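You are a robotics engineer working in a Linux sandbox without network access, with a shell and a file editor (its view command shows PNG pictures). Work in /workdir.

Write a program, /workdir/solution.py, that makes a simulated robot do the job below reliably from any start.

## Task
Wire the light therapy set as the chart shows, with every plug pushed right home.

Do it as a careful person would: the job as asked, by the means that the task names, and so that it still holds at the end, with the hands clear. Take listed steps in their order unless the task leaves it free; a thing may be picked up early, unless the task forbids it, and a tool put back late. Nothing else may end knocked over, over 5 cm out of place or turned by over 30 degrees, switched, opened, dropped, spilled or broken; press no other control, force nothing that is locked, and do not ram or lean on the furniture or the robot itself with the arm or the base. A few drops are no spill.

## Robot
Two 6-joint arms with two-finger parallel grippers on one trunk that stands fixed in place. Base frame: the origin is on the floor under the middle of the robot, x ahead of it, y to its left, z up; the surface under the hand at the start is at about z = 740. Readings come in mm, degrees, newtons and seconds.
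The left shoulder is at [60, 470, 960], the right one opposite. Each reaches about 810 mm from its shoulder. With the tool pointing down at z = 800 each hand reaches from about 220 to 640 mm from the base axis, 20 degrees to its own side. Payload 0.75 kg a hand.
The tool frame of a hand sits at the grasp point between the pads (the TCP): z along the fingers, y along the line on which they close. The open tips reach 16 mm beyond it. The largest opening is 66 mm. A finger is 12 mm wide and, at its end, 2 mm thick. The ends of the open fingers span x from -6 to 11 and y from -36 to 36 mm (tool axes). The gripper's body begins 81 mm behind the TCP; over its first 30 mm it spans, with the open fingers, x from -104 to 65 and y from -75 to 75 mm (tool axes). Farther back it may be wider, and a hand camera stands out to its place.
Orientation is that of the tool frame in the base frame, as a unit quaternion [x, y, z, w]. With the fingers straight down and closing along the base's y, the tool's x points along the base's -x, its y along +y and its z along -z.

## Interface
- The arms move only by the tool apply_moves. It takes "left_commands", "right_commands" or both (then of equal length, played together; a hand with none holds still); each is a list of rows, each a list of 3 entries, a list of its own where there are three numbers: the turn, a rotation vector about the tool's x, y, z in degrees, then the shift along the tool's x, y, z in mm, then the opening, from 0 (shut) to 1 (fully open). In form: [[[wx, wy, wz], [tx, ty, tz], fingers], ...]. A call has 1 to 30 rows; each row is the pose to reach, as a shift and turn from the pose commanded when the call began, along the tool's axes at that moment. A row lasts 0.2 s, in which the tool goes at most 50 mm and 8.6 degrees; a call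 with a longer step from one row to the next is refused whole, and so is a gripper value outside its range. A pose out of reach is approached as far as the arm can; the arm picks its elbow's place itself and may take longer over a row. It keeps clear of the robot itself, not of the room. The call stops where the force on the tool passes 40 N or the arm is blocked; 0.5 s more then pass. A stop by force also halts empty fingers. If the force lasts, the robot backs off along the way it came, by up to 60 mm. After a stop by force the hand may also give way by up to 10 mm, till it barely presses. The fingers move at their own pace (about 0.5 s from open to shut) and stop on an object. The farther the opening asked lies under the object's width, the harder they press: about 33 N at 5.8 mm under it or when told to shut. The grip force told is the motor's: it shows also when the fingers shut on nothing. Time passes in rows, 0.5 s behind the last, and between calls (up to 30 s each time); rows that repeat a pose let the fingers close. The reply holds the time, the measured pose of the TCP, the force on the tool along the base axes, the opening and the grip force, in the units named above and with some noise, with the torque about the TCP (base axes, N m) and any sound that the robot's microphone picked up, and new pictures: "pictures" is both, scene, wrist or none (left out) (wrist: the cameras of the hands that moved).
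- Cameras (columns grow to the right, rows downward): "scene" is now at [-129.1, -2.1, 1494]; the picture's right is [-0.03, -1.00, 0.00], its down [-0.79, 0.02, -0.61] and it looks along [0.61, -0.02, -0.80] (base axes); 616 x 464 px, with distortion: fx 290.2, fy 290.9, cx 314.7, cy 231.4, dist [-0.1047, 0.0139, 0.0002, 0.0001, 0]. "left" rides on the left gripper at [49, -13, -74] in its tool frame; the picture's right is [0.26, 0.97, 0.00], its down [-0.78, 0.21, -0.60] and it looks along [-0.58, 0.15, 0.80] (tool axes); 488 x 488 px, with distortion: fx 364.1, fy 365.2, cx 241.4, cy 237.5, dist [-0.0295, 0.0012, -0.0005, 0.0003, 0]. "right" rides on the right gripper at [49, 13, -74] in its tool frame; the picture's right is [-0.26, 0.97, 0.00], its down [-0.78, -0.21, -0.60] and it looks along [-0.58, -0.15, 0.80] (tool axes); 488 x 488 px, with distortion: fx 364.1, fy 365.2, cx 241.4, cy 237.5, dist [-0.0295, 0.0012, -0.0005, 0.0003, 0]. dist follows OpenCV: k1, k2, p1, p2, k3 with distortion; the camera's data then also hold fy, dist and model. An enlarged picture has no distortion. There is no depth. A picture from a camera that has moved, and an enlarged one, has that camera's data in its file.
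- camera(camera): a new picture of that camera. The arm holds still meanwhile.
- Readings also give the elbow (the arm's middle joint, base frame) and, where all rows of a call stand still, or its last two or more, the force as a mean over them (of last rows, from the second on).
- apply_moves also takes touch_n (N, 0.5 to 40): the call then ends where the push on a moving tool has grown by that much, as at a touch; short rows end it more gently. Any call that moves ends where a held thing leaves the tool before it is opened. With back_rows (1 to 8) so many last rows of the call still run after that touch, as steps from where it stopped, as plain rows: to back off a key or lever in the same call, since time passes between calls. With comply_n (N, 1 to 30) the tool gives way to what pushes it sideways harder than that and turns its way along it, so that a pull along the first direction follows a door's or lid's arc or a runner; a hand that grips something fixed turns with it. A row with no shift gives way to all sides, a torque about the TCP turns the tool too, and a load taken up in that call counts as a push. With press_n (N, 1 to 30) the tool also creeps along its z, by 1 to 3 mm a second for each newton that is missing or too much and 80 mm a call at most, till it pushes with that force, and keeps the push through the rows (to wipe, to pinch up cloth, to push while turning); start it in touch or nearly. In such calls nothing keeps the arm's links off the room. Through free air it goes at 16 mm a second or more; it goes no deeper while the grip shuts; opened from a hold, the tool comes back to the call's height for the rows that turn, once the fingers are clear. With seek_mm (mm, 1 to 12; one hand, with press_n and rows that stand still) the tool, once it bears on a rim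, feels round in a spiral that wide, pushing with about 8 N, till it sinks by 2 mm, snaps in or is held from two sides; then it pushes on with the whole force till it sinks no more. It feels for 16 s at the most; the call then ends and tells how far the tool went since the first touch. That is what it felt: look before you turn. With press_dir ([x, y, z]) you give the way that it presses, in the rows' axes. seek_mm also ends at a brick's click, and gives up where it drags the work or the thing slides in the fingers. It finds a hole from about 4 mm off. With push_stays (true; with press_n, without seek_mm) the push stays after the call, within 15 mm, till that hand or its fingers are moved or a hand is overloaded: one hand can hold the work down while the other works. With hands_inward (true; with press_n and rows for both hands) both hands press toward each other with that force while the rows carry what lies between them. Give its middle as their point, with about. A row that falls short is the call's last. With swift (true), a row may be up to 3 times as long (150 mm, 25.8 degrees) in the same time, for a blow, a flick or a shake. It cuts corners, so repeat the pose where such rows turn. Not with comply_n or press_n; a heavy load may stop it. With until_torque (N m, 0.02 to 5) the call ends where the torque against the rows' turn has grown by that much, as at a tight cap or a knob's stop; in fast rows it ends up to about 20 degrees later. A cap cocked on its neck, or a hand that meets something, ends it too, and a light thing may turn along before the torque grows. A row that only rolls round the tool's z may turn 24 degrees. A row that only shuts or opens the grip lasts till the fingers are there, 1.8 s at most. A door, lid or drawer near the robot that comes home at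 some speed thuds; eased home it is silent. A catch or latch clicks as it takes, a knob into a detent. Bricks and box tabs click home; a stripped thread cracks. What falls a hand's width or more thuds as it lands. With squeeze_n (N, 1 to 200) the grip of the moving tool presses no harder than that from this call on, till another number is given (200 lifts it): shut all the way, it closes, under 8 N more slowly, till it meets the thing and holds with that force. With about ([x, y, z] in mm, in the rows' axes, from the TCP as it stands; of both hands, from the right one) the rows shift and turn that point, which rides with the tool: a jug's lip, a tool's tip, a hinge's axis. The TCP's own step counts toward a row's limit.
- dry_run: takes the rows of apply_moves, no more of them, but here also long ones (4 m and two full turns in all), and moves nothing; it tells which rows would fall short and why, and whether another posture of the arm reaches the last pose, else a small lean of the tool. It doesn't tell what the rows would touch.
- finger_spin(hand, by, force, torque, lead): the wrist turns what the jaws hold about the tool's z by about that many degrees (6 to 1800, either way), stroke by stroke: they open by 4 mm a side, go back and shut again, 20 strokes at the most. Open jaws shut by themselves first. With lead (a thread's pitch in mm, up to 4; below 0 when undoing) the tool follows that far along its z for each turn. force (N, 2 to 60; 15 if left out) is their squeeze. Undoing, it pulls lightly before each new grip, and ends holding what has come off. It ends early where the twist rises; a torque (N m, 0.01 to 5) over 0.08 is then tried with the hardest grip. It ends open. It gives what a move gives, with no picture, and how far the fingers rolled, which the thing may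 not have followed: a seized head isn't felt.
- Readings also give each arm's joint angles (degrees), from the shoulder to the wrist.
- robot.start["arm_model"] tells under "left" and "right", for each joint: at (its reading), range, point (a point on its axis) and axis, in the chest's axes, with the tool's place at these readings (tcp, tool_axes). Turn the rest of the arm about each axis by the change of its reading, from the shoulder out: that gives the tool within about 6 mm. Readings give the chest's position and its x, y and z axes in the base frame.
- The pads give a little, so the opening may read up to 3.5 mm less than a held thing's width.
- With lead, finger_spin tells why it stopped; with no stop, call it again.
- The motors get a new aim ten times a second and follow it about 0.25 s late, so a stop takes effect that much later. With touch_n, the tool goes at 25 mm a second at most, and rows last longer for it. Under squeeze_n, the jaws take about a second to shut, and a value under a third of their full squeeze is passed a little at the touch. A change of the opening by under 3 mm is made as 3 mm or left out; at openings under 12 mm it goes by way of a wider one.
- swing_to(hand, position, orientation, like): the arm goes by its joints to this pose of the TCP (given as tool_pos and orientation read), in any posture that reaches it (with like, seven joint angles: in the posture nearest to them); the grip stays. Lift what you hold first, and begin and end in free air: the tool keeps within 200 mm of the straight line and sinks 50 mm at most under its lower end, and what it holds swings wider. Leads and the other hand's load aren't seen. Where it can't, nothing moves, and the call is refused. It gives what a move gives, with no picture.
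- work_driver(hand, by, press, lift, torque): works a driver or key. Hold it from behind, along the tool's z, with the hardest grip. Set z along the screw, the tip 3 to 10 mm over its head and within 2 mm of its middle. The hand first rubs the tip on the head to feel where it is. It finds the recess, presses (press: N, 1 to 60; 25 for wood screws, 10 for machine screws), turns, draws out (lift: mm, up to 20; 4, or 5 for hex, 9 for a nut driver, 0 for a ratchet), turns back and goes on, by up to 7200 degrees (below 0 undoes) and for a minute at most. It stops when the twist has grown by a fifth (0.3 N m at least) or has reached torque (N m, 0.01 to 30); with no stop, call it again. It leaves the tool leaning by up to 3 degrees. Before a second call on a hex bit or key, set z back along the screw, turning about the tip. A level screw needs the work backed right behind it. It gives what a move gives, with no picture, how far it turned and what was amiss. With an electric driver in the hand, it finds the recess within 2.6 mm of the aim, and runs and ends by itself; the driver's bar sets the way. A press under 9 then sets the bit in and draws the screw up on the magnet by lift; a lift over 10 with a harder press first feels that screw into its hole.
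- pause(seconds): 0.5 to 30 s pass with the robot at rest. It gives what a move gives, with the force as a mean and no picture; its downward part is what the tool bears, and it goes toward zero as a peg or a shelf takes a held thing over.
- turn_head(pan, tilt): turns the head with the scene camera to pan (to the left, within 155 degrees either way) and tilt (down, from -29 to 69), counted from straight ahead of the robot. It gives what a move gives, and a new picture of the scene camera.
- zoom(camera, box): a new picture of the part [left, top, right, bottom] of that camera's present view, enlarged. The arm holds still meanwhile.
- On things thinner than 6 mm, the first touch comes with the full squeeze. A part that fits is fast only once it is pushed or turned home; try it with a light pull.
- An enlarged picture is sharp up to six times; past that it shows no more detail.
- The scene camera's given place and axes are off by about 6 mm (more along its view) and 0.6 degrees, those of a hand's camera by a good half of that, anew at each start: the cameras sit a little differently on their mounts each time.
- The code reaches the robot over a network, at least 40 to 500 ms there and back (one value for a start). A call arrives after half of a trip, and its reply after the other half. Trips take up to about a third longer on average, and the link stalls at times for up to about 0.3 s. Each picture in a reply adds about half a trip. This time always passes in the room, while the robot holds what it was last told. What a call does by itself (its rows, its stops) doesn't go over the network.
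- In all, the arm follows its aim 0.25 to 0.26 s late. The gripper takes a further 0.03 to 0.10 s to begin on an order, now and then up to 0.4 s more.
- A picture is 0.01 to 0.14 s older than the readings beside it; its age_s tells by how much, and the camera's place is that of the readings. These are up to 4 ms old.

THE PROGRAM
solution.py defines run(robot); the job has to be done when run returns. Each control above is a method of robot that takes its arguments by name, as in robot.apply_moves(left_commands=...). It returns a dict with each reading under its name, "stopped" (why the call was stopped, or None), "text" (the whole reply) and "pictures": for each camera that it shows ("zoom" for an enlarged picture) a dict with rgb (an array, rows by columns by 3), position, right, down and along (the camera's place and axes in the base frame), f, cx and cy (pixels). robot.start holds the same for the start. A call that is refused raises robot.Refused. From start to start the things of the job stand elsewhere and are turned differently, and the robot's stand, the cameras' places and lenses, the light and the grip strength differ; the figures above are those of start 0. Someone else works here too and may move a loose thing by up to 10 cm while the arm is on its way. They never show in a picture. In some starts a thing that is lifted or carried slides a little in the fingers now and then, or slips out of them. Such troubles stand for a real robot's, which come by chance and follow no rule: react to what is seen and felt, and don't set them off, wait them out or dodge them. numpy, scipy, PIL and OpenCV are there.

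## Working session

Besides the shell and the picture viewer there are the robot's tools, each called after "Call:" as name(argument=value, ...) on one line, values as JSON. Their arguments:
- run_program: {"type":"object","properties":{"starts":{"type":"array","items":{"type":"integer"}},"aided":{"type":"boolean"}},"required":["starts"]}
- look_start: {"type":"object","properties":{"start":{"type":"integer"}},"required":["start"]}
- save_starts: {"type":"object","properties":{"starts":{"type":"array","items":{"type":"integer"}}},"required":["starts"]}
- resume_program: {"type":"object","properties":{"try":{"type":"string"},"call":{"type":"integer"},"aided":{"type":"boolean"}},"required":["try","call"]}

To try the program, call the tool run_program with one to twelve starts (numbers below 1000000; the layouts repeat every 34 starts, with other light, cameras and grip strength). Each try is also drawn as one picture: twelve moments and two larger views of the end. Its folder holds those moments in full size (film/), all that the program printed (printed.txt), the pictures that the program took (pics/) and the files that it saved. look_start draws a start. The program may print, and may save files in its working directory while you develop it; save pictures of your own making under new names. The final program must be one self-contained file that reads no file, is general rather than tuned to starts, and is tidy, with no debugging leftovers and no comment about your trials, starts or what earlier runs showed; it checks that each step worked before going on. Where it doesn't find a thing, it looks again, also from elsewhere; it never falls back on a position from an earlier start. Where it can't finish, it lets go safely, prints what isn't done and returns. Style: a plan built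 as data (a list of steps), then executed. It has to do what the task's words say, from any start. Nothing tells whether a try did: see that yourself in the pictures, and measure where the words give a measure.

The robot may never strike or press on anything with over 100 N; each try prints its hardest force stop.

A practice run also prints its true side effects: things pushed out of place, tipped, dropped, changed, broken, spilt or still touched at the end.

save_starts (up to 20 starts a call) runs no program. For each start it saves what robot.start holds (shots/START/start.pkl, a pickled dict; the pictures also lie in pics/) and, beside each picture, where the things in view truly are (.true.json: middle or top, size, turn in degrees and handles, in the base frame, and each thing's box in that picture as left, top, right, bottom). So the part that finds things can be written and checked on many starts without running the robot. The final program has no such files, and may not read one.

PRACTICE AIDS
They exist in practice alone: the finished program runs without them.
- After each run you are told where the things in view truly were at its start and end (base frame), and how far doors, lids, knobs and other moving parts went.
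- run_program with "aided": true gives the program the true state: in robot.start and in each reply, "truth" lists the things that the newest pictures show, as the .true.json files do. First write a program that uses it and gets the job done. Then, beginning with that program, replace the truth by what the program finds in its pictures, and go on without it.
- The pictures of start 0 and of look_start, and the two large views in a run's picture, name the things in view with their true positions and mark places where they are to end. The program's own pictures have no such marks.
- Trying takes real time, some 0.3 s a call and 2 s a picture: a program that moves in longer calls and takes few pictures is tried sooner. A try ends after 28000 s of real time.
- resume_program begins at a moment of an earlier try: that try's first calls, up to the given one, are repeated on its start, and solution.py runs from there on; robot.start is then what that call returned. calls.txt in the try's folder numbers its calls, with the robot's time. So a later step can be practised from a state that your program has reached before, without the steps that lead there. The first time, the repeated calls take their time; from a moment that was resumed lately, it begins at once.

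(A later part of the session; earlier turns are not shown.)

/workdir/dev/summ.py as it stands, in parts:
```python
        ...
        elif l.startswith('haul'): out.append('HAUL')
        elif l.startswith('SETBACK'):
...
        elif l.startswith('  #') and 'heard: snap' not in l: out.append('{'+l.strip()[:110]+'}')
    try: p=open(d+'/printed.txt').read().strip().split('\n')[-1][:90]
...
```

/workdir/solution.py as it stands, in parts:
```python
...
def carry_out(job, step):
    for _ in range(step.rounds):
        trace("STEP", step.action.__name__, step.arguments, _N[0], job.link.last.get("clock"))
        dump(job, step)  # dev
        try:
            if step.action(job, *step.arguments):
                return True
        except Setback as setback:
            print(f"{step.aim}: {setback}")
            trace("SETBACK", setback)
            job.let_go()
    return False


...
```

Call:
run_program(starts=[3,5,8,9,13,16,18,20,23,25,28,33], aided=true)

```text
start 3: the program ran to its end; ended at 967 s after 574 calls; force stops 0; side effects: none; picture: runs/018_start3/film.png
truly, at the start (base frame, mm): red lead middle [315.0, 180.0, 752.0]; red plug middle [294.0, 36.0, 756.0], turned -56.0 degrees; red plug middle [335.0, 36.0, 756.0], turned -6.0 degrees; yellow lead middle [315.0, -208.0, 752.0]; yellow plug middle [293.0, -72.0, 756.0], turned -175.0 degrees; yellow plug middle [336.0, -72.0, 756.0], turned -166.0 degrees; black lead middle [399.0, 180.0, 752.0]; black plug middle [378.0, 46.0, 756.0], turned -31.0 degrees; black plug middle [420.0, 46.0, 756.0], turned -92.0 degrees; blue lead middle [398.0, -208.0, 752.0]; blue plug middle [378.0, -64.0, 756.0], turned -6.0 degrees; blue plug middle [419.0, -64.0, 756.0], turned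 -173.0 degrees; lead board middle [357.0, -14.0, 744.0], turned -90.0 degrees; red light panel middle [574.0, -209.0, 813.0], turned -91.0 degrees; light controller middle [573.0, -15.0, 782.0], turned -96.0 degrees; blue light panel middle [569.0, 193.0, 813.0], turned -67.0 degrees
truly, at the end (base frame, mm): red lead middle [374.0, -152.0, 758.0]; red plug middle [527.0, -209.0, 770.0], turned 88.0 degrees; red plug middle [500.0, -86.0, 770.0], turned 85.0 degrees; yellow lead middle [469.0, -186.0, 758.0]; yellow plug middle [497.0, -34.0, 770.0], turned -96.0 degrees; yellow plug middle [571.0, -336.0, 770.0], turned -98.0 degrees; black lead middle [386.0, 203.0, 756.0]; black plug middle [506.0, 71.0, 770.0], turned 26.0 degrees; black plug middle [501.0, 331.0, 770.0], turned -78.0 degrees; blue lead middle [439.0, 14.0, 777.0]; blue plug middle [510.0, 18.0, 770.0], turned 84.0 degrees; blue plug middle [526.0, 174.0, 770.0], turned 114.0 degrees; power pack middle [566.0, 340.0, 771.0], turned -82.0 degrees
blue plug home in the blue panel: no blue plug is made out where one seemed to lie
blue plug home in the blue panel: no blue plug is made out where one seemed to lie
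blue plug home in the blue panel: the blue panel is not where it was
blue plug home in the blue panel: the blue panel is not where it was
blue plug home in the blue panel: the blue panel is not where it was
blue plug home in the blue panel: the blue panel is not where it was
blue plug home in the blue panel: the blue panel is not where it was
blue plug home in the blue panel: the blue panel is not where it was
blue plug home in the blue panel: the blue panel is not where it was
blue plug home in the blue panel: the blue panel is not where it was
Not done: blue plug home in the blue panel

start 5: the program ran to its end; ended at 1112 s after 577 calls; force stops 0; side effects: none; picture: runs/018_start5/film.png
truly, at the start (base frame, mm): red lead middle [329.0, 180.0, 752.0]; red plug middle [302.0, 37.0, 756.0], turned -58.0 degrees; red plug middle [344.0, 36.0, 756.0], turned -8.0 degrees; yellow lead middle [314.0, -207.0, 752.0]; yellow plug middle [298.0, -71.0, 756.0], turned -177.0 degrees; yellow plug middle [340.0, -72.0, 756.0], turned -168.0 degrees; black lead middle [412.0, 177.0, 752.0]; black plug middle [386.0, 44.0, 756.0], turned -33.0 degrees; black plug middle [428.0, 43.0, 756.0], turned -95.0 degrees; blue lead middle [397.0, -210.0, 752.0]; blue plug middle [382.0, -66.0, 756.0], turned -8.0 degrees; blue plug middle [424.0, -67.0, 756.0], turned -175.0 degrees; lead board middle [363.0, -15.0, 744.0], turned -92.0 degrees; light controller middle [587.0, 12.0, 782.0], turned -73.0 degrees; blue light panel middle [607.0, 214.0, 813.0], turned -82.0 degrees; power pack middle [601.0, 350.0, 771.0], turned -88.0 degrees
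truly, at the end (base frame, mm): red lead middle [418.0, -177.0, 758.0]; red plug middle [564.0, -211.0, 770.0], turned 94.0 degrees; red plug middle [547.0, -82.0, 770.0], turned -74.0 degrees; yellow lead middle [484.0, -214.0, 756.0]; yellow plug middle [525.0, -34.0, 770.0], turned -76.0 degrees; yellow plug middle [529.0, -357.0, 770.0], turned -78.0 degrees; black lead middle [425.0, 206.0, 757.0]; black plug middle [535.0, 348.0, 770.0], turned 92.0 degrees; black plug middle [492.0, 65.0, 770.0], turned -71.0 degrees; blue lead middle [406.0, 106.0, 757.0]; blue plug middle [560.0, 207.0, 770.0], turned 99.0 degrees; blue plug middle [516.0, 18.0, 770.0], turned -76.0 degrees; session timer middle [583.0, -344.0, 782.0], turned -77.0 degrees; power pack middle [601.0, 350.0, 771.0], turned -88.0 degrees
yellow plug home in the timer: no yellow plug is made out where one seemed to lie
yellow plug home in the timer: no yellow plug is made out where one seemed to lie
red plug home in the controller: no red plug is made out where one seemed to lie
red plug home in the controller: no red plug is made out where one seemed to lie
All eight plugs are home.

start 8: the program ran to its end; ended at 998 s after 619 calls; force stops 0; side effects: none; picture: runs/018_start8/film.png
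truly, at the start (base frame, mm): red lead middle [327.0, 110.0, 752.0]; red plug middle [304.0, -33.0, 756.0], turned -57.0 degrees; red plug middle [345.0, -34.0, 756.0], turned -7.0 degrees; yellow lead middle [321.0, -278.0, 752.0]; yellow plug middle [302.0, -141.0, 756.0], turned -176.0 degrees; yellow plug middle [344.0, -142.0, 756.0], turned -167.0 degrees; black lead middle [411.0, 109.0, 752.0]; black plug middle [388.0, -24.0, 756.0], turned -31.0 degrees; black plug middle [430.0, -25.0, 756.0], turned -93.0 degrees; blue lead middle [404.0, -279.0, 752.0]; blue plug middle [386.0, -135.0, 756.0], turned -6.0 degrees; blue plug middle [428.0, -135.0, 756.0], turned -174.0 degrees; lead board middle [366.0, -84.0, 744.0], turned -91.0 degrees; red light panel middle [586.0, -316.0, 813.0], turned -108.0 degrees; blue light panel middle [598.0, 109.0, 813.0], turned -89.0 degrees; light controller middle [568.0, -85.0, 782.0], turned -81.0 degrees
truly, at the end (base frame, mm): red lead middle [391.0, -249.0, 757.0]; red plug middle [540.0, -301.0, 770.0], turned 68.0 degrees; red plug middle [517.0, -173.0, 770.0], turned -81.0 degrees; yellow lead middle [477.0, -284.0, 760.0]; yellow plug middle [501.0, -123.0, 770.0], turned -81.0 degrees; yellow plug middle [557.0, -438.0, 770.0], turned -103.0 degrees; black lead middle [394.0, 87.0, 758.0]; black plug middle [481.0, -20.0, 769.0], turned -77.0 degrees; black plug middle [520.0, 251.0, 770.0], turned 62.0 degrees; blue lead middle [462.0, -61.0, 771.0]; blue plug middle [550.0, 108.0, 770.0], turned -89.0 degrees; blue plug middle [500.0, -70.0, 770.0], turned 102.0 degrees; power pack middle [575.0, 286.0, 771.0], turned -58.0 degrees; red light panel middle [586.0, -316.0, 813.0], turned -108.0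 degrees; lead board middle [375.0, -92.0, 744.0], turned -92.0 degrees
red plug home in the controller: the controller is not where it was
red plug home in the controller: the red plug has moved
red plug home in the controller: the red plug has moved
red plug home in the controller: the red plug has moved
red plug home in the controller: the red plug has moved
red plug home in the controller: the red plug has moved
red plug home in the controller: the red plug has moved
red plug home in the controller: the red plug has moved
red plug home in the controller: the red plug has moved
red plug home in the controller: the red plug has moved
red plug home in the controller: the red plug has moved
red plug home in the controller: the red plug has moved
red plug home in the controller: the red plug has moved
red plug home in the controller: the red plug has moved
red plug home in the controller: the red plug has moved
red plug home in the controller: the red plug has moved
red plug home in the controller: the red plug has moved
red plug home in the controller: the red plug has moved
Not done: red plug home in the controller

start 9: the program ran to its end; ended at 1125 s after 592 calls; force stops 0; side effects: none; picture: runs/018_start9/film.png
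truly, at the start (base frame, mm): red lead middle [328.0, 270.0, 752.0]; red plug middle [305.0, 126.0, 756.0], turned -56.0 degrees; red plug middle [347.0, 126.0, 756.0], turned -7.0 degrees; yellow lead middle [322.0, -118.0, 752.0]; yellow plug middle [303.0, 18.0, 756.0], turned -176.0 degrees; yellow plug middle [345.0, 17.0, 756.0], turned -167.0 degrees; black lead middle [412.0, 269.0, 752.0]; black plug middle [389.0, 135.0, 756.0], turned -31.0 degrees; black plug middle [431.0, 134.0, 756.0], turned -93.0 degrees; blue lead middle [406.0, -119.0, 752.0]; blue plug middle [387.0, 25.0, 756.0], turned -6.0 degrees; blue plug middle [429.0, 24.0, 756.0], turned -173.0 degrees; lead board middle [367.0, 75.0, 744.0], turned -91.0 degrees; red light panel middle [601.0, -160.0, 813.0], turned -102.0 degrees; light controller middle [590.0, 57.0, 782.0], turned -93.0 degrees; session timer middle [573.0, -301.0, 782.0], turned -80.0 degrees
truly, at the end (base frame, mm): red lead middle [401.0, -100.0, 759.0]; red plug middle [554.0, -150.0, 770.0], turned 79.0 degrees; red plug middle [522.0, -18.0, 770.0], turned -94.0 degrees; yellow lead middle [478.0, -148.0, 759.0]; yellow plug middle [517.0, 34.0, 770.0], turned 88.0 degrees; yellow plug middle [520.0, -310.0, 770.0], turned -82.0 degrees; black lead middle [401.0, 281.0, 756.0]; black plug middle [519.0, 138.0, 770.0], turned -79.0 degrees; black plug middle [513.0, 412.0, 770.0], turned -94.0 degrees; blue lead middle [406.0, 187.0, 758.0]; blue plug middle [558.0, 254.0, 770.0], turned -98.0 degrees; blue plug middle [526.0, 86.0, 770.0], turned -94.0 degrees; power pack middle [578.0, 403.0, 771.0], turned -98.0 degrees; session timer middle [574.0, -301.0, 782.0], turned -80.0 degrees
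black plug home in the power pack: the power pack is not where it was
yellow plug home in the timer: no yellow plug is made out where one seemed to lie
yellow plug home in the timer: no yellow plug is made out where one seemed to lie
All eight plugs are home.

start 13: the program ran to its end; ended at 1908 s after 1032 calls; force stops 0; side effects: none; picture: runs/018_start13/film.png
truly, at the start (base frame, mm): red lead middle [328.0, 167.0, 752.0]; red plug middle [304.0, 23.0, 756.0], turned -57.0 degrees; red plug middle [346.0, 23.0, 756.0], turned -7.0 degrees; yellow lead middle [320.0, -221.0, 752.0]; yellow plug middle [301.0, -85.0, 756.0], turned -176.0 degrees; yellow plug middle [344.0, -86.0, 756.0], turned -167.0 degrees; black lead middle [412.0, 165.0, 752.0]; black plug middle [388.0, 32.0, 756.0], turned -32.0 degrees; black plug middle [430.0, 31.0, 756.0], turned -93.0 degrees; blue lead middle [404.0, -222.0, 752.0]; blue plug middle [386.0, -78.0, 756.0], turned -7.0 degrees; blue plug middle [428.0, -79.0, 756.0], turned -174.0 degrees; lead board middle [366.0, -28.0, 744.0], turned -91.0 degrees; blue light panel middle [570.0, 101.0, 813.0], turned -72.0 degrees; light controller middle [592.0, -115.0, 782.0], turned -96.0 degrees; red light panel middle [568.0, -314.0, 813.0], turned -111.0 degrees
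truly, at the end (base frame, mm): red lead middle [380.0, -227.0, 760.0]; red plug middle [522.0, -297.0, 770.0], turned 69.0 degrees; red plug middle [519.0, -186.0, 770.0], turned -96.0 degrees; yellow lead middle [421.0, -288.0, 759.0]; yellow plug middle [516.0, -134.0, 770.0], turned 87.0 degrees; yellow plug middle [537.0, -460.0, 770.0], turned -100.0 degrees; black lead middle [428.0, 111.0, 756.0]; black plug middle [526.0, -29.0, 770.0], turned -95.0 degrees; black plug middle [557.0, 247.0, 770.0], turned 100.0 degrees; blue lead middle [391.0, -216.0, 755.0]; blue plug middle [531.0, -83.0, 770.0], turned -97.0 degrees; blue plug middle [473.0, -352.0, 748.0], turned 45.0 degrees; red light panel middle [566.0, -313.0, 813.0], turned -111.0 degrees; session timer middle [592.0, -469.0, 782.0], turned -99.0 degrees
black plug home in the controller: the controller's socket is not where it was
blue plug home in the blue panel: no blue plug is made out where one seemed to lie
blue plug home in the blue panel: no blue plug is made out where one seemed to lie
blue plug home in the blue panel: no blue plug is made out where one seemed to lie
blue plug home in the blue panel: no blue plug is made out where one seemed to lie
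blue plug home in the blue panel: no blue plug is made out where one seemed to lie
blue plug home in the blue panel: no blue plug is made out where one seemed to lie
blue plug home in the blue panel: no blue plug is made out where one seemed to lie
blue plug home in the blue panel: no blue plug is made out where one seemed to lie
blue plug home in the controller: no blue plug is made out where one seemed to lie
blue plug home in the controller: no blue plug is made out where one seemed to lie
blue plug home in the controller: no blue plug is made out where one seemed to lie
blue plug home in the controller: no blue plug is made out where one seemed to lie
yellow plug home in the controller: no yellow plug is made out where one seemed to lie
yellow plug home in the controller: no yellow plug is made out where one seemed to lie
yellow plug home in the controller: no yellow plug is made out where one seemed to lie
yellow plug home in the controller: no yellow plug is made out where one seemed to lie
red plug home in the controller: no red plug is made out where one seemed to lie
red plug home in the controller: no red plug is made out where one seemed to lie
blue plug home in the blue panel: the blue plug lies out of this grip's reach
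blue plug home in the blue panel: the blue plug lies out of this grip's reach
blue plug home in the blue panel: the blue cord can't be taken where it seemed to lie
blue plug home in the blue panel: the blue plug lies out of this grip's reach
blue plug home in the blue panel: the blue plug lies out of this grip's reach
blue plug home in the blue panel: the right arm was stopped: stopped in row 4 (right hand): the held thing left the tool; the commanded pose is now the measured one
Not done: blue plug home in the blue panel

start 16: the program ran to its end; ended at 951 s after 551 calls; force stops 0; side effects: none; picture: runs/018_start16/film.png
truly, at the start (base frame, mm): red lead middle [322.0, 307.0, 752.0]; red plug middle [298.0, 164.0, 756.0], turned -57.0 degrees; red plug middle [340.0, 163.0, 756.0], turned -7.0 degrees; yellow lead middle [315.0, -80.0, 752.0]; yellow plug middle [296.0, 56.0, 756.0], turned -176.0 degrees; yellow plug middle [338.0, 55.0, 756.0], turned -167.0 degrees; black lead middle [406.0, 306.0, 752.0]; black plug middle [382.0, 173.0, 756.0], turned -31.0 degrees; black plug middle [424.0, 172.0, 756.0], turned -93.0 degrees; blue lead middle [399.0, -82.0, 752.0]; blue plug middle [381.0, 62.0, 756.0], turned -6.0 degrees; blue plug middle [422.0, 62.0, 756.0], turned -174.0 degrees; lead board middle [360.0, 113.0, 744.0], turned -91.0 degrees; red light panel middle [587.0, -152.0, 813.0], turned -94.0 degrees; light controller middle [570.0, 40.0, 782.0], turned -98.0 degrees; session timer middle [583.0, -320.0, 782.0], turned -104.0 degrees
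truly, at the end (base frame, mm): red lead middle [382.0, -108.0, 757.0]; red plug middle [540.0, -148.0, 770.0], turned 85.0 degrees; red plug middle [496.0, -29.0, 770.0], turned -96.0 degrees; yellow lead middle [479.0, -144.0, 757.0]; yellow plug middle [496.0, 23.0, 770.0], turned 84.0 degrees; yellow plug middle [529.0, -306.0, 770.0], turned -108.0 degrees; black lead middle [400.0, 267.0, 756.0]; black plug middle [507.0, 127.0, 770.0], turned -19.0 degrees; black plug middle [525.0, 391.0, 770.0], turned -89.0 degrees; blue lead middle [390.0, 189.0, 758.0]; blue plug middle [538.0, 254.0, 770.0], turned -116.0 degrees; blue plug middle [510.0, 74.0, 770.0], turned -99.0 degrees; lead board middle [360.0, 113.0, 744.0], turned -91.0 degrees; session timer middle [583.0, -319.0, 782.0], turned -104.0 degrees; power pack middle [590.0, 390.0, 771.0], turned -91.0 degrees; blue light panel middle [584.0, 241.0, 813.0], turned -106.0 degrees
black plug home in the power pack: the power pack is not where it was
black plug home in the power pack: the power pack is not where it was
black plug home in the power pack: the power pack is not where it was
yellow plug home in the timer: no yellow plug is made out where one seemed to lie
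yellow plug home in the timer: no yellow plug is made out where one seemed to lie
All eight plugs are home.

start 18: the program ran to its end; ended at 971 s after 505 calls; force stops 0; side effects: none; picture: runs/018_start18/film.png
truly, at the start (base frame, mm): red lead middle [315.0, 260.0, 752.0]; red plug middle [294.0, 116.0, 756.0], turned -56.0 degrees; red plug middle [335.0, 116.0, 756.0], turned -6.0 degrees; yellow lead middle [314.0, -128.0, 752.0]; yellow plug middle [293.0, 8.0, 756.0], turned -175.0 degrees; yellow plug middle [335.0, 8.0, 756.0], turned -166.0 degrees; black lead middle [399.0, 260.0, 752.0]; black plug middle [378.0, 126.0, 756.0], turned -31.0 degrees; black plug middle [420.0, 126.0, 756.0], turned -93.0 degrees; blue lead middle [397.0, -128.0, 752.0]; blue plug middle [377.0, 16.0, 756.0], turned -6.0 degrees; blue plug middle [419.0, 16.0, 756.0], turned -173.0 degrees; lead board middle [356.0, 66.0, 744.0], turned -90.0 degrees; red light panel middle [574.0, -93.0, 813.0], turned -100.0 degrees; light controller middle [583.0, 106.0, 782.0], turned -90.0 degrees; session timer middle [597.0, -222.0, 782.0], turned -98.0 degrees
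truly, at the end (base frame, mm): red lead middle [382.0, -33.0, 759.0]; red plug middle [528.0, -84.0, 770.0], turned 79.0 degrees; red plug middle [519.0, 28.0, 770.0], turned -90.0 degrees; yellow lead middle [414.0, -73.0, 757.0]; yellow plug middle [509.0, 80.0, 770.0], turned 92.0 degrees; yellow plug middle [542.0, -214.0, 770.0], turned -107.0 degrees; black lead middle [429.0, 336.0, 756.0]; black plug middle [508.0, 184.0, 770.0], turned -77.0 degrees; black plug middle [572.0, 448.0, 770.0], turned -102.0 degrees; blue lead middle [402.0, 223.0, 757.0]; blue plug middle [559.0, 292.0, 770.0], turned 98.0 degrees; blue plug middle [518.0, 132.0, 770.0], turned 91.0 degrees
yellow plug home in the timer: no yellow plug is made out where one seemed to lie
yellow plug home in the timer: no yellow plug is made out where one seemed to lie
All eight plugs are home.

start 20: the program ran to its end; ended at 2564 s after 1315 calls; force stops 0; side effects: none; picture: runs/018_start20/film.png
truly, at the start (base frame, mm): red lead middle [316.0, 232.0, 752.0]; red plug middle [300.0, 88.0, 756.0], turned -54.0 degrees; red plug middle [342.0, 89.0, 756.0], turned -4.0 degrees; yellow lead middle [330.0, -155.0, 752.0]; yellow plug middle [304.0, -20.0, 756.0], turned -173.0 degrees; yellow plug middle [346.0, -19.0, 756.0], turned -164.0 degrees; black lead middle [400.0, 236.0, 752.0]; black plug middle [383.0, 101.0, 756.0], turned -28.0 degrees; black plug middle [425.0, 103.0, 756.0], turned -90.0 degrees; blue lead middle [413.0, -152.0, 752.0]; blue plug middle [388.0, -9.0, 756.0], turned -3.0 degrees; blue plug middle [429.0, -8.0, 756.0], turned -171.0 degrees; lead board middle [365.0, 40.0, 744.0], turned -88.0 degrees; light controller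 middle [585.0, 16.0, 782.0], turned -82.0 degrees; blue light panel middle [578.0, 222.0, 813.0], turned -85.0 degrees
truly, at the end (base frame, mm): red lead middle [396.0, -288.0, 751.0]; red plug middle [546.0, -211.0, 770.0], turned 94.0 degrees; red plug middle [326.0, -152.0, 757.0], turned 4.0 degrees; yellow lead middle [432.0, -161.0, 763.0]; yellow plug middle [516.0, -20.0, 770.0], turned -84.0 degrees; yellow plug middle [560.0, -326.0, 770.0], turned -103.0 degrees; black lead middle [435.0, 217.0, 756.0]; black plug middle [500.0, 83.0, 770.0], turned -78.0 degrees; black plug middle [586.0, 344.0, 770.0], turned -57.0 degrees; blue lead middle [481.0, 67.0, 767.0]; blue plug middle [518.0, 33.0, 770.0], turned -86.0 degrees; blue plug middle [532.0, 218.0, 770.0], turned -85.0 degrees
controller: no blue plug is made out where one seemed to lie
blue plug home in the controller: no blue plug is made out where one seemed to lie
blue plug home in the controller: no blue plug is made out where one seemed to lie
blue plug home in the controller: no blue plug is made out where one seemed to lie
blue plug home in the controller: no blue plug is made out where one seemed to lie
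blue plug home in the controller: no blue plug is made out where one seemed to lie
blue plug home in the controller: no blue plug is made out where one seemed to lie
blue plug home in the controller: no blue plug is made out where one seemed to lie
yellow plug home in the controller: no yellow plug is made out where one seemed to lie
yellow plug home in the controller: no yellow plug is made out where one seemed to lie
yellow plug home in the controller: no yellow plug is made out where one seemed to lie
yellow plug home in the controller: no yellow plug is made out where one seemed to lie
red plug home in the controller: no red plug is made out where one seemed to lie
red plug home in the controller: no red plug is made out where one seemed to lie
red plug home in the controller: no red plug is made out where one seemed to lie
red plug home in the controller: no red plug is made out where one seemed to lie
red plug home in the controller: no red plug is made out where one seemed to lie
red plug home in the controller: no red plug is made out where one seemed to lie
red plug home in the controller: no red plug is made out where one seemed to lie
blue plug home in the blue panel: no blue plug is made out where one seemed to lie
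blue plug home in the blue panel: no blue plug is made out where one seemed to lie
blue plug home in the blue panel: no blue plug is made out where one seemed to lie
blue plug home in the blue panel: no blue plug is made out where one seemed to lie
blue plug home in the blue panel: no blue plug is made out where one seemed to lie
red plug home in the controller: no red plug is made out where one seemed to lie
red plug home in the controller: no red plug is made out where one seemed to lie
red plug home in the controller: no red plug is made out where one seemed to lie
red plug home in the controller: no red plug is made out where one seemed to lie
red plug home in the controller: no red plug is made out where one seemed to lie
red plug home in the controller: no red plug is made out where one seemed to lie
Not done: red plug home in the controller

start 23: the program ran to its end; ended at 1144 s after 746 calls; force stops 0; side effects: none; picture: runs/018_start23/film.png
truly, at the start (base frame, mm): red lead middle [319.0, 98.0, 752.0]; red plug middle [295.0, -46.0, 756.0], turned -56.0 degrees; red plug middle [337.0, -46.0, 756.0], turned -7.0 degrees; yellow lead middle [313.0, -290.0, 752.0]; yellow plug middle [293.0, -154.0, 756.0], turned -176.0 degrees; yellow plug middle [336.0, -154.0, 756.0], turned -167.0 degrees; black lead middle [403.0, 97.0, 752.0]; black plug middle [379.0, -37.0, 756.0], turned -31.0 degrees; black plug middle [421.0, -37.0, 756.0], turned -93.0 degrees; blue lead middle [396.0, -291.0, 752.0]; blue plug middle [378.0, -147.0, 756.0], turned -6.0 degrees; blue plug middle [420.0, -148.0, 756.0], turned -173.0 degrees; lead board middle [358.0, -97.0, 744.0], turned -91.0 degrees; blue light panel middle [609.0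, 112.0, 813.0], turned -57.0 degrees; light controller middle [588.0, -109.0, 782.0], turned -103.0 degrees; power pack middle [590.0, 253.0, 771.0], turned -95.0 degrees
truly, at the end (base frame, mm): red lead middle [384.0, -238.0, 757.0]; red plug middle [537.0, -307.0, 770.0], turned 85.0 degrees; red plug middle [508.0, -171.0, 770.0], turned -103.0 degrees; yellow lead middle [460.0, -302.0, 758.0]; yellow plug middle [511.0, -119.0, 770.0], turned -105.0 degrees; yellow plug middle [512.0, -450.0, 770.0], turned -88.0 degrees; black lead middle [419.0, 73.0, 754.0]; black plug middle [424.0, -49.0, 757.0], turned 24.0 degrees; black plug middle [532.0, -16.0, 770.0], turned -100.0 degrees; blue lead middle [457.0, -67.0, 766.0]; blue plug middle [570.0, 86.0, 770.0], turned 124.0 degrees; blue plug middle [531.0, -70.0, 770.0], turned -103.0 degrees; session timer middle [567.0, -447.0, 782.0], turned -86.0 degrees; lead board middle [358.0, -97.0, 744.0], turned -91.0 degrees; red light panel middle [584.0, -311.0, 813.0], turned -95.0 degrees
black plug home in the power pack: the power pack is not where it was
black plug home in the power pack: the power pack is not where it was
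black plug home in the power pack: the power pack is not where it was
black plug home in the power pack: the power pack is not where it was
black plug home in the power pack: the power pack is not where it was
black plug home in the power pack: the power pack is not where it was
black plug home in the power pack: the power pack is not where it was
black plug home in the power pack: the power pack is not where it was
black plug home in the power pack: the power pack is not where it was
black plug home in the power pack: the power pack is not where it was
red plug home in the controller: the red plug has moved
black plug home in the power pack: the power pack is not where it was
black plug home in the power pack: the power pack is not where it was
black plug home in the power pack: the power pack is not where it was
black plug home in the power pack: the power pack is not where it was
black plug home in the power pack: the power pack is not where it was
black plug home in the power pack: the power pack is not where it was
black plug home in the power pack: the power pack is not where it was
black plug home in the power pack: the power pack is not where it was
Not done: black plug home in the power pack

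start 25: the program ran to its end; ended at 1451 s after 709 calls; force stops 0; side effects: none; picture: runs/018_start25/film.png
truly, at the start (base frame, mm): red lead middle [323.0, 244.0, 752.0]; red plug middle [302.0, 100.0, 756.0], turned -76.0 degrees; red plug middle [344.0, 100.0, 756.0], turned -6.0 degrees; yellow lead middle [323.0, -144.0, 752.0]; yellow plug middle [302.0, -8.0, 756.0], turned -174.0 degrees; yellow plug middle [344.0, -8.0, 756.0], turned -167.0 degrees; black lead middle [407.0, 244.0, 752.0]; black plug middle [386.0, 110.0, 756.0], turned -31.0 degrees; black plug middle [428.0, 110.0, 756.0], turned -110.0 degrees; blue lead middle [407.0, -144.0, 752.0]; blue plug middle [386.0, 0.0, 756.0], turned -5.0 degrees; blue plug middle [428.0, 0.0, 756.0], turned -172.0 degrees; lead board middle [365.0, 50.0, 744.0], turned -90.0 degrees; red light panel middle [571.0, -146.0, 813.0], turned -85.0 degrees; blue light panel middle [560.0, 269.0, 813.0], turned -63.0 degrees; light controller middle [577.0, 60.0, 782.0], turned -76.0 degrees
truly, at the end (base frame, mm): red lead middle [391.0, -106.0, 758.0]; red plug middle [525.0, -150.0, 770.0], turned 94.0 degrees; red plug middle [533.0, -32.0, 770.0], turned -76.0 degrees; yellow lead middle [455.0, -101.0, 753.0]; yellow plug middle [512.0, 17.0, 770.0], turned -84.0 degrees; yellow plug middle [402.0, -17.0, 757.0], turned 55.0 degrees; black lead middle [398.0, 250.0, 756.0]; black plug middle [485.0, 118.0, 769.0], turned -60.0 degrees; black plug middle [532.0, 392.0, 770.0], turned -70.0 degrees; blue lead middle [465.0, 65.0, 771.0]; blue plug middle [518.0, 248.0, 770.0], turned 118.0 degrees; blue plug middle [508.0, 69.0, 770.0], turned 104.0 degrees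; blue light panel middle [560.0, 269.0, 813.0], turned -64.0 degrees; session timer middle [575.0, -320.0, 782.0], turned -94.0 degrees; power pack middle [594.0, 413.0, 771.0], turned -72.0 degrees
yellow plug home in the timer: no yellow plug is made out where one seemed to lie
yellow plug home in the timer: no yellow plug is made out where one seemed to lie
yellow plug home in the timer: the yellow cord can't be taken where it seemed to lie
yellow plug home in the timer: no yellow plug is made out where one seemed to lie
yellow plug home in the timer: no yellow plug is made out where one seemed to lie
yellow plug home in the timer: the yellow cord can't be taken where it seemed to lie
yellow plug home in the timer: no yellow plug is made out where one seemed to lie
yellow plug home in the timer: no yellow plug is made out where one seemed to lie
yellow plug home in the timer: no yellow plug is made out where one seemed to lie
red plug home in the controller: no red plug is made out where one seemed to lie
yellow plug home in the timer: no yellow plug is made out where one seemed to lie
yellow plug home in the timer: no yellow plug is made out where one seemed to lie
yellow plug home in the timer: no yellow plug is made out where one seemed to lie
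yellow plug home in the timer: no yellow plug is made out where one seemed to lie
yellow plug home in the timer: no yellow plug is made out where one seemed to lie
yellow plug home in the timer: no yellow plug is made out where one seemed to lie
Not done: yellow plug home in the timer

start 28: the program ran to its end; ended at 1038 s after 570 calls; force stops 0; side effects: none; picture: runs/018_start28/film.png
truly, at the start (base frame, mm): red lead middle [323.0, 223.0, 752.0]; red plug middle [302.0, 79.0, 756.0], turned -56.0 degrees; red plug middle [344.0, 79.0, 756.0], turned -6.0 degrees; yellow lead middle [324.0, -165.0, 752.0]; yellow plug middle [302.0, -29.0, 756.0], turned -175.0 degrees; yellow plug middle [345.0, -29.0, 756.0], turned -166.0 degrees; black lead middle [407.0, 223.0, 752.0]; black plug middle [386.0, 89.0, 756.0], turned -30.0 degrees; black plug middle [428.0, 89.0, 756.0], turned -92.0 degrees; blue lead middle [407.0, -165.0, 752.0]; blue plug middle [387.0, -21.0, 756.0], turned -5.0 degrees; blue plug middle [428.0, -21.0, 756.0], turned -173.0 degrees; lead board middle [366.0, 29.0, 744.0], turned -90.0 degrees; blue light panel middle [591.0, 206.0, 813.0], turned -76.0 degrees; red light panel middle [573.0, -210.0, 813.0], turned -90.0 degrees; light controller middle [575.0, -15.0, 782.0], turned -100.0 degrees
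truly, at the end (base frame, mm): red lead middle [373.0, -147.0, 756.0]; red plug middle [526.0, -210.0, 770.0], turned 89.0 degrees; red plug middle [498.0, -81.0, 770.0], turned 79.0 degrees; yellow lead middle [478.0, -204.0, 757.0]; yellow plug middle [498.0, -29.0, 770.0], turned -99.0 degrees; yellow plug middle [555.0, -359.0, 770.0], turned -106.0 degrees; black lead middle [417.0, 211.0, 756.0]; black plug middle [514.0, 75.0, 769.0], turned -88.0 degrees; black plug middle [555.0, 327.0, 770.0], turned -79.0 degrees; blue lead middle [439.0, 37.0, 762.0]; blue plug middle [545.0, 195.0, 770.0], turned 105.0 degrees; blue plug middle [515.0, 21.0, 770.0], turned 85.0 degrees; session timer middle [609.0, -370.0, 782.0], turned -100.0 degrees
yellow plug home in the controller: no yellow plug is made out where one seemed to lie
yellow plug home in the controller: no yellow plug is made out where one seemed to lie
yellow plug home in the controller: no yellow plug is made out where one seemed to lie
yellow plug home in the controller: no yellow plug is made out where one seemed to lie
red plug home in the controller: the red plug has moved
All eight plugs are home.

start 33: the program ran to its end; ended at 1204 s after 656 calls; force stops 0; side effects: none; picture: runs/018_start33/film.png
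truly, at the start (base frame, mm): red lead middle [340.0, 205.0, 752.0]; red plug middle [308.0, 63.0, 756.0], turned -60.0 degrees; red plug middle [349.0, 60.0, 756.0], turned -10.0 degrees; yellow lead middle [309.0, -182.0, 752.0]; yellow plug middle [299.0, -45.0, 756.0], turned -179.0 degrees; yellow plug middle [341.0, -48.0, 756.0], turned -171.0 degrees; black lead middle [424.0, 198.0, 752.0]; black plug middle [392.0, 67.0, 756.0], turned -35.0 degrees; black plug middle [434.0, 63.0, 756.0], turned -97.0 degrees; blue lead middle [393.0, -188.0, 752.0]; blue plug middle [384.0, -43.0, 756.0], turned -10.0 degrees; blue plug middle [425.0, -47.0, 756.0], turned -177.0 degrees; lead board middle [367.0, 8.0, 744.0], turned -95.0 degrees; light controller middle [573.0, 13.0, 782.0], turned -86.0 degrees; blue light panel middle [592.0, 206.0, 813.0], turned -77.0 degrees; red light panel middle [588.0, -186.0, 813.0], turned -111.0 degrees
truly, at the end (base frame, mm): red lead middle [394.0, -126.0, 756.0]; red plug middle [544.0, -169.0, 770.0], turned 69.0 degrees; red plug middle [520.0, -70.0, 770.0], turned 92.0 degrees; yellow lead middle [488.0, -201.0, 756.0]; yellow plug middle [506.0, -20.0, 770.0], turned -84.0 degrees; yellow plug middle [569.0, -338.0, 770.0], turned -95.0 degrees; black lead middle [404.0, 227.0, 755.0]; black plug middle [495.0, 84.0, 769.0], turned 33.0 degrees; black plug middle [535.0, 368.0, 770.0], turned -7.0 degrees; blue lead middle [449.0, 36.0, 765.0]; blue plug middle [545.0, 198.0, 770.0], turned 102.0 degrees; blue plug middle [509.0, 33.0, 770.0], turned 96.0 degrees
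blue plug home in the controller: the blue plug lies out of this grip's reach
blue plug home in the controller: the blue plug lies out of this grip's reach
black plug home in the controller: the controller is not where it was
black plug home in the controller: the controller is not where it was
black plug home in the controller: the controller is not where it was
black plug home in the controller: the controller is not where it was
black plug home in the controller: the controller is not where it was
black plug home in the controller: the controller is not where it was
black plug home in the controller: the controller is not where it was
black plug home in the controller: the controller is not where it was
Not done: black plug home in the controller
```

```bash
cd /workdir
python3 - <<'EOF'
p='/workdir/src/j_run.py'; s=open(p).read()
s=s.replace('''            print(f"{step.aim}: {setback}")
''','')
open(p,'w').write(s)
s=open('/workdir/dev/summ.py').read()
s=s.replace("out.append(f'[{n}:{l[8:].strip()[:60]}]')","""
            w=l[8:].strip()
            for a,b in (('is made out','unseen'),('not where it was','lost'),('has moved','moved'),('out of this','reach'),("can't be taken",'cord?'),('did not shut','width'),('under the fingers','blocked')):
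                if a in w: w=b+('-socket' if 'socket' in w else '')
            if out and out[-1].startswith('[') and w[:50] in out[-1]: out[-1]+='+'
            else: out.append(f'[{n}:{w[:50]}]')""").replace("elif l.startswith('SETBACK'): \n","elif l.startswith('SETBACK'):\n").replace("({m[4][:4]})","")
open('/workdir/dev/summ.py','w').write(s)
EOF
python3 dev/summ.py 018 | cut -c5-420
```

```text
start13 1904.7 1031 bla>p [95:lost-socket] bla>c f [159:unseen] f [166:unseen] f [173:unseen] f [198:unseen] HAUL f [257:unseen] f [263:unseen] f [270:unseen] f [295:unseen] HAUL [354:unseen]+++ HAUL blu>c [507:unseen]+++ HAUL yel>c yel>t f red>r [759:unseen]+ HAUL red>c f [861:reach] f [867:reach] HAUL [874:cord?] f [899:reach] f [906:reach] HAUL HAUL {#978 apply_moves stopped in row 4 (right hand): the held thi
start16 948.1 550 [62:lost]++ bla>p bla>c f blu>b blu>c yel>c [306:unseen]+ HAUL f yel>t f red>r red>c | All eight plugs are home.
start18 967.8 504 bla>p bla>c f blu>b blu>c yel>c [280:unseen]+ HAUL yel>t f red>r red>c | All eight plugs are home.
start20 2560.5 1314 bla>p bla>c f [134:unseen] f [140:unseen] f [147:unseen] f [172:unseen] HAUL f [231:unseen] f [237:unseen] f [244:unseen] f [269:unseen] HAUL [327:unseen]+++ HAUL [432:unseen]+++ HAUL [537:unseen]+++ HAUL yel>c yel>t f red>r [787:unseen]+ HAUL [838:unseen]+ HAUL [889:unseen]+ HAUL [940:unseen] f [948:unseen] f [955:unseen] f [980:unseen] f [1005:unseen] HAUL f [1063:unseen] f blu>b blu>c [1185
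start23 1141.3 745 [62:lost]+++++++++ bla>c f blu>b blu>c yel>c yel>t f red>r [616:moved] red>c [684:lost]+++++++ | Not done: black plug home in the power pack
start25 1442.8 707 bla>p bla>c f blu>b blu>c yel>c [296:unseen]+ HAUL [314:cord?] [339:unseen]+ HAUL [357:cord?] [381:unseen]+ HAUL [435:unseen] f red>r [514:unseen] red>c [586:unseen]+ HAUL [638:unseen]+ HAUL [690:unseen]+ | Not done: yellow plug home in the timer
start28 1035.2 569 bla>p bla>c f blu>b blu>c [235:unseen]+++ HAUL yel>c yel>t f red>r [486:moved] red>c | All eight plugs are home.
start3 963.9 573 bla>p bla>c f [135:unseen] f [141:unseen] f blu>b blu>c yel>c yel>t f red>r red>c [491:lost]+++++++ | Not done: blue plug home in the blue panel
start33 1200.4 655 bla>p bla>c f blu>b [197:reach]+ HAUL blu>c yel>c yel>t f red>r red>c [526:lost]+++++++ red>c!NOSNAP | Not done: black plug home in the controller
start5 1109.2 576 bla>p bla>c f blu>b blu>c yel>c [307:unseen]+ HAUL yel>t f red>r [460:unseen]+ HAUL red>c | All eight plugs are home.
start8 995.4 618 bla>p bla>c f blu>b blu>c yel>c yel>t f red>r [385:lost] [430:moved]++++++++++++++++ | Not done: red plug home in the controller
start9 1121.5 591 [62:lost] bla>p bla>c f blu>b blu>c yel>c yel>c!NOSNAP [343:unseen]+ HAUL f yel>t f red>r red>c | All eight plugs are home.
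```

```bash
cd /workdir && wc -l src/*.py && ls runs | tail -30
```

```text
  109 src/a_geom.py
  188 src/b_arm.py
   72 src/c_view.py
  114 src/d_fit.py
  171 src/e_things.py
   73 src/f_bench.py
  127 src/g_plan.py
   49 src/h_cal.py
  435 src/i_job.py
   48 src/j_run.py
 1386 total
006_start10
006_start12
006_start27
007_start10
007_start12
008_start12
009_start12
009_start46
010_start12
011_start12
012_start12
013_start12
014_start12
015_start12
016_start1
016_start12
016_start26
017_start26
018_start13
018_start16
018_start18
018_start20
018_start23
018_start25
018_start28
018_start3
018_start33
018_start5
018_start8
018_start9
```

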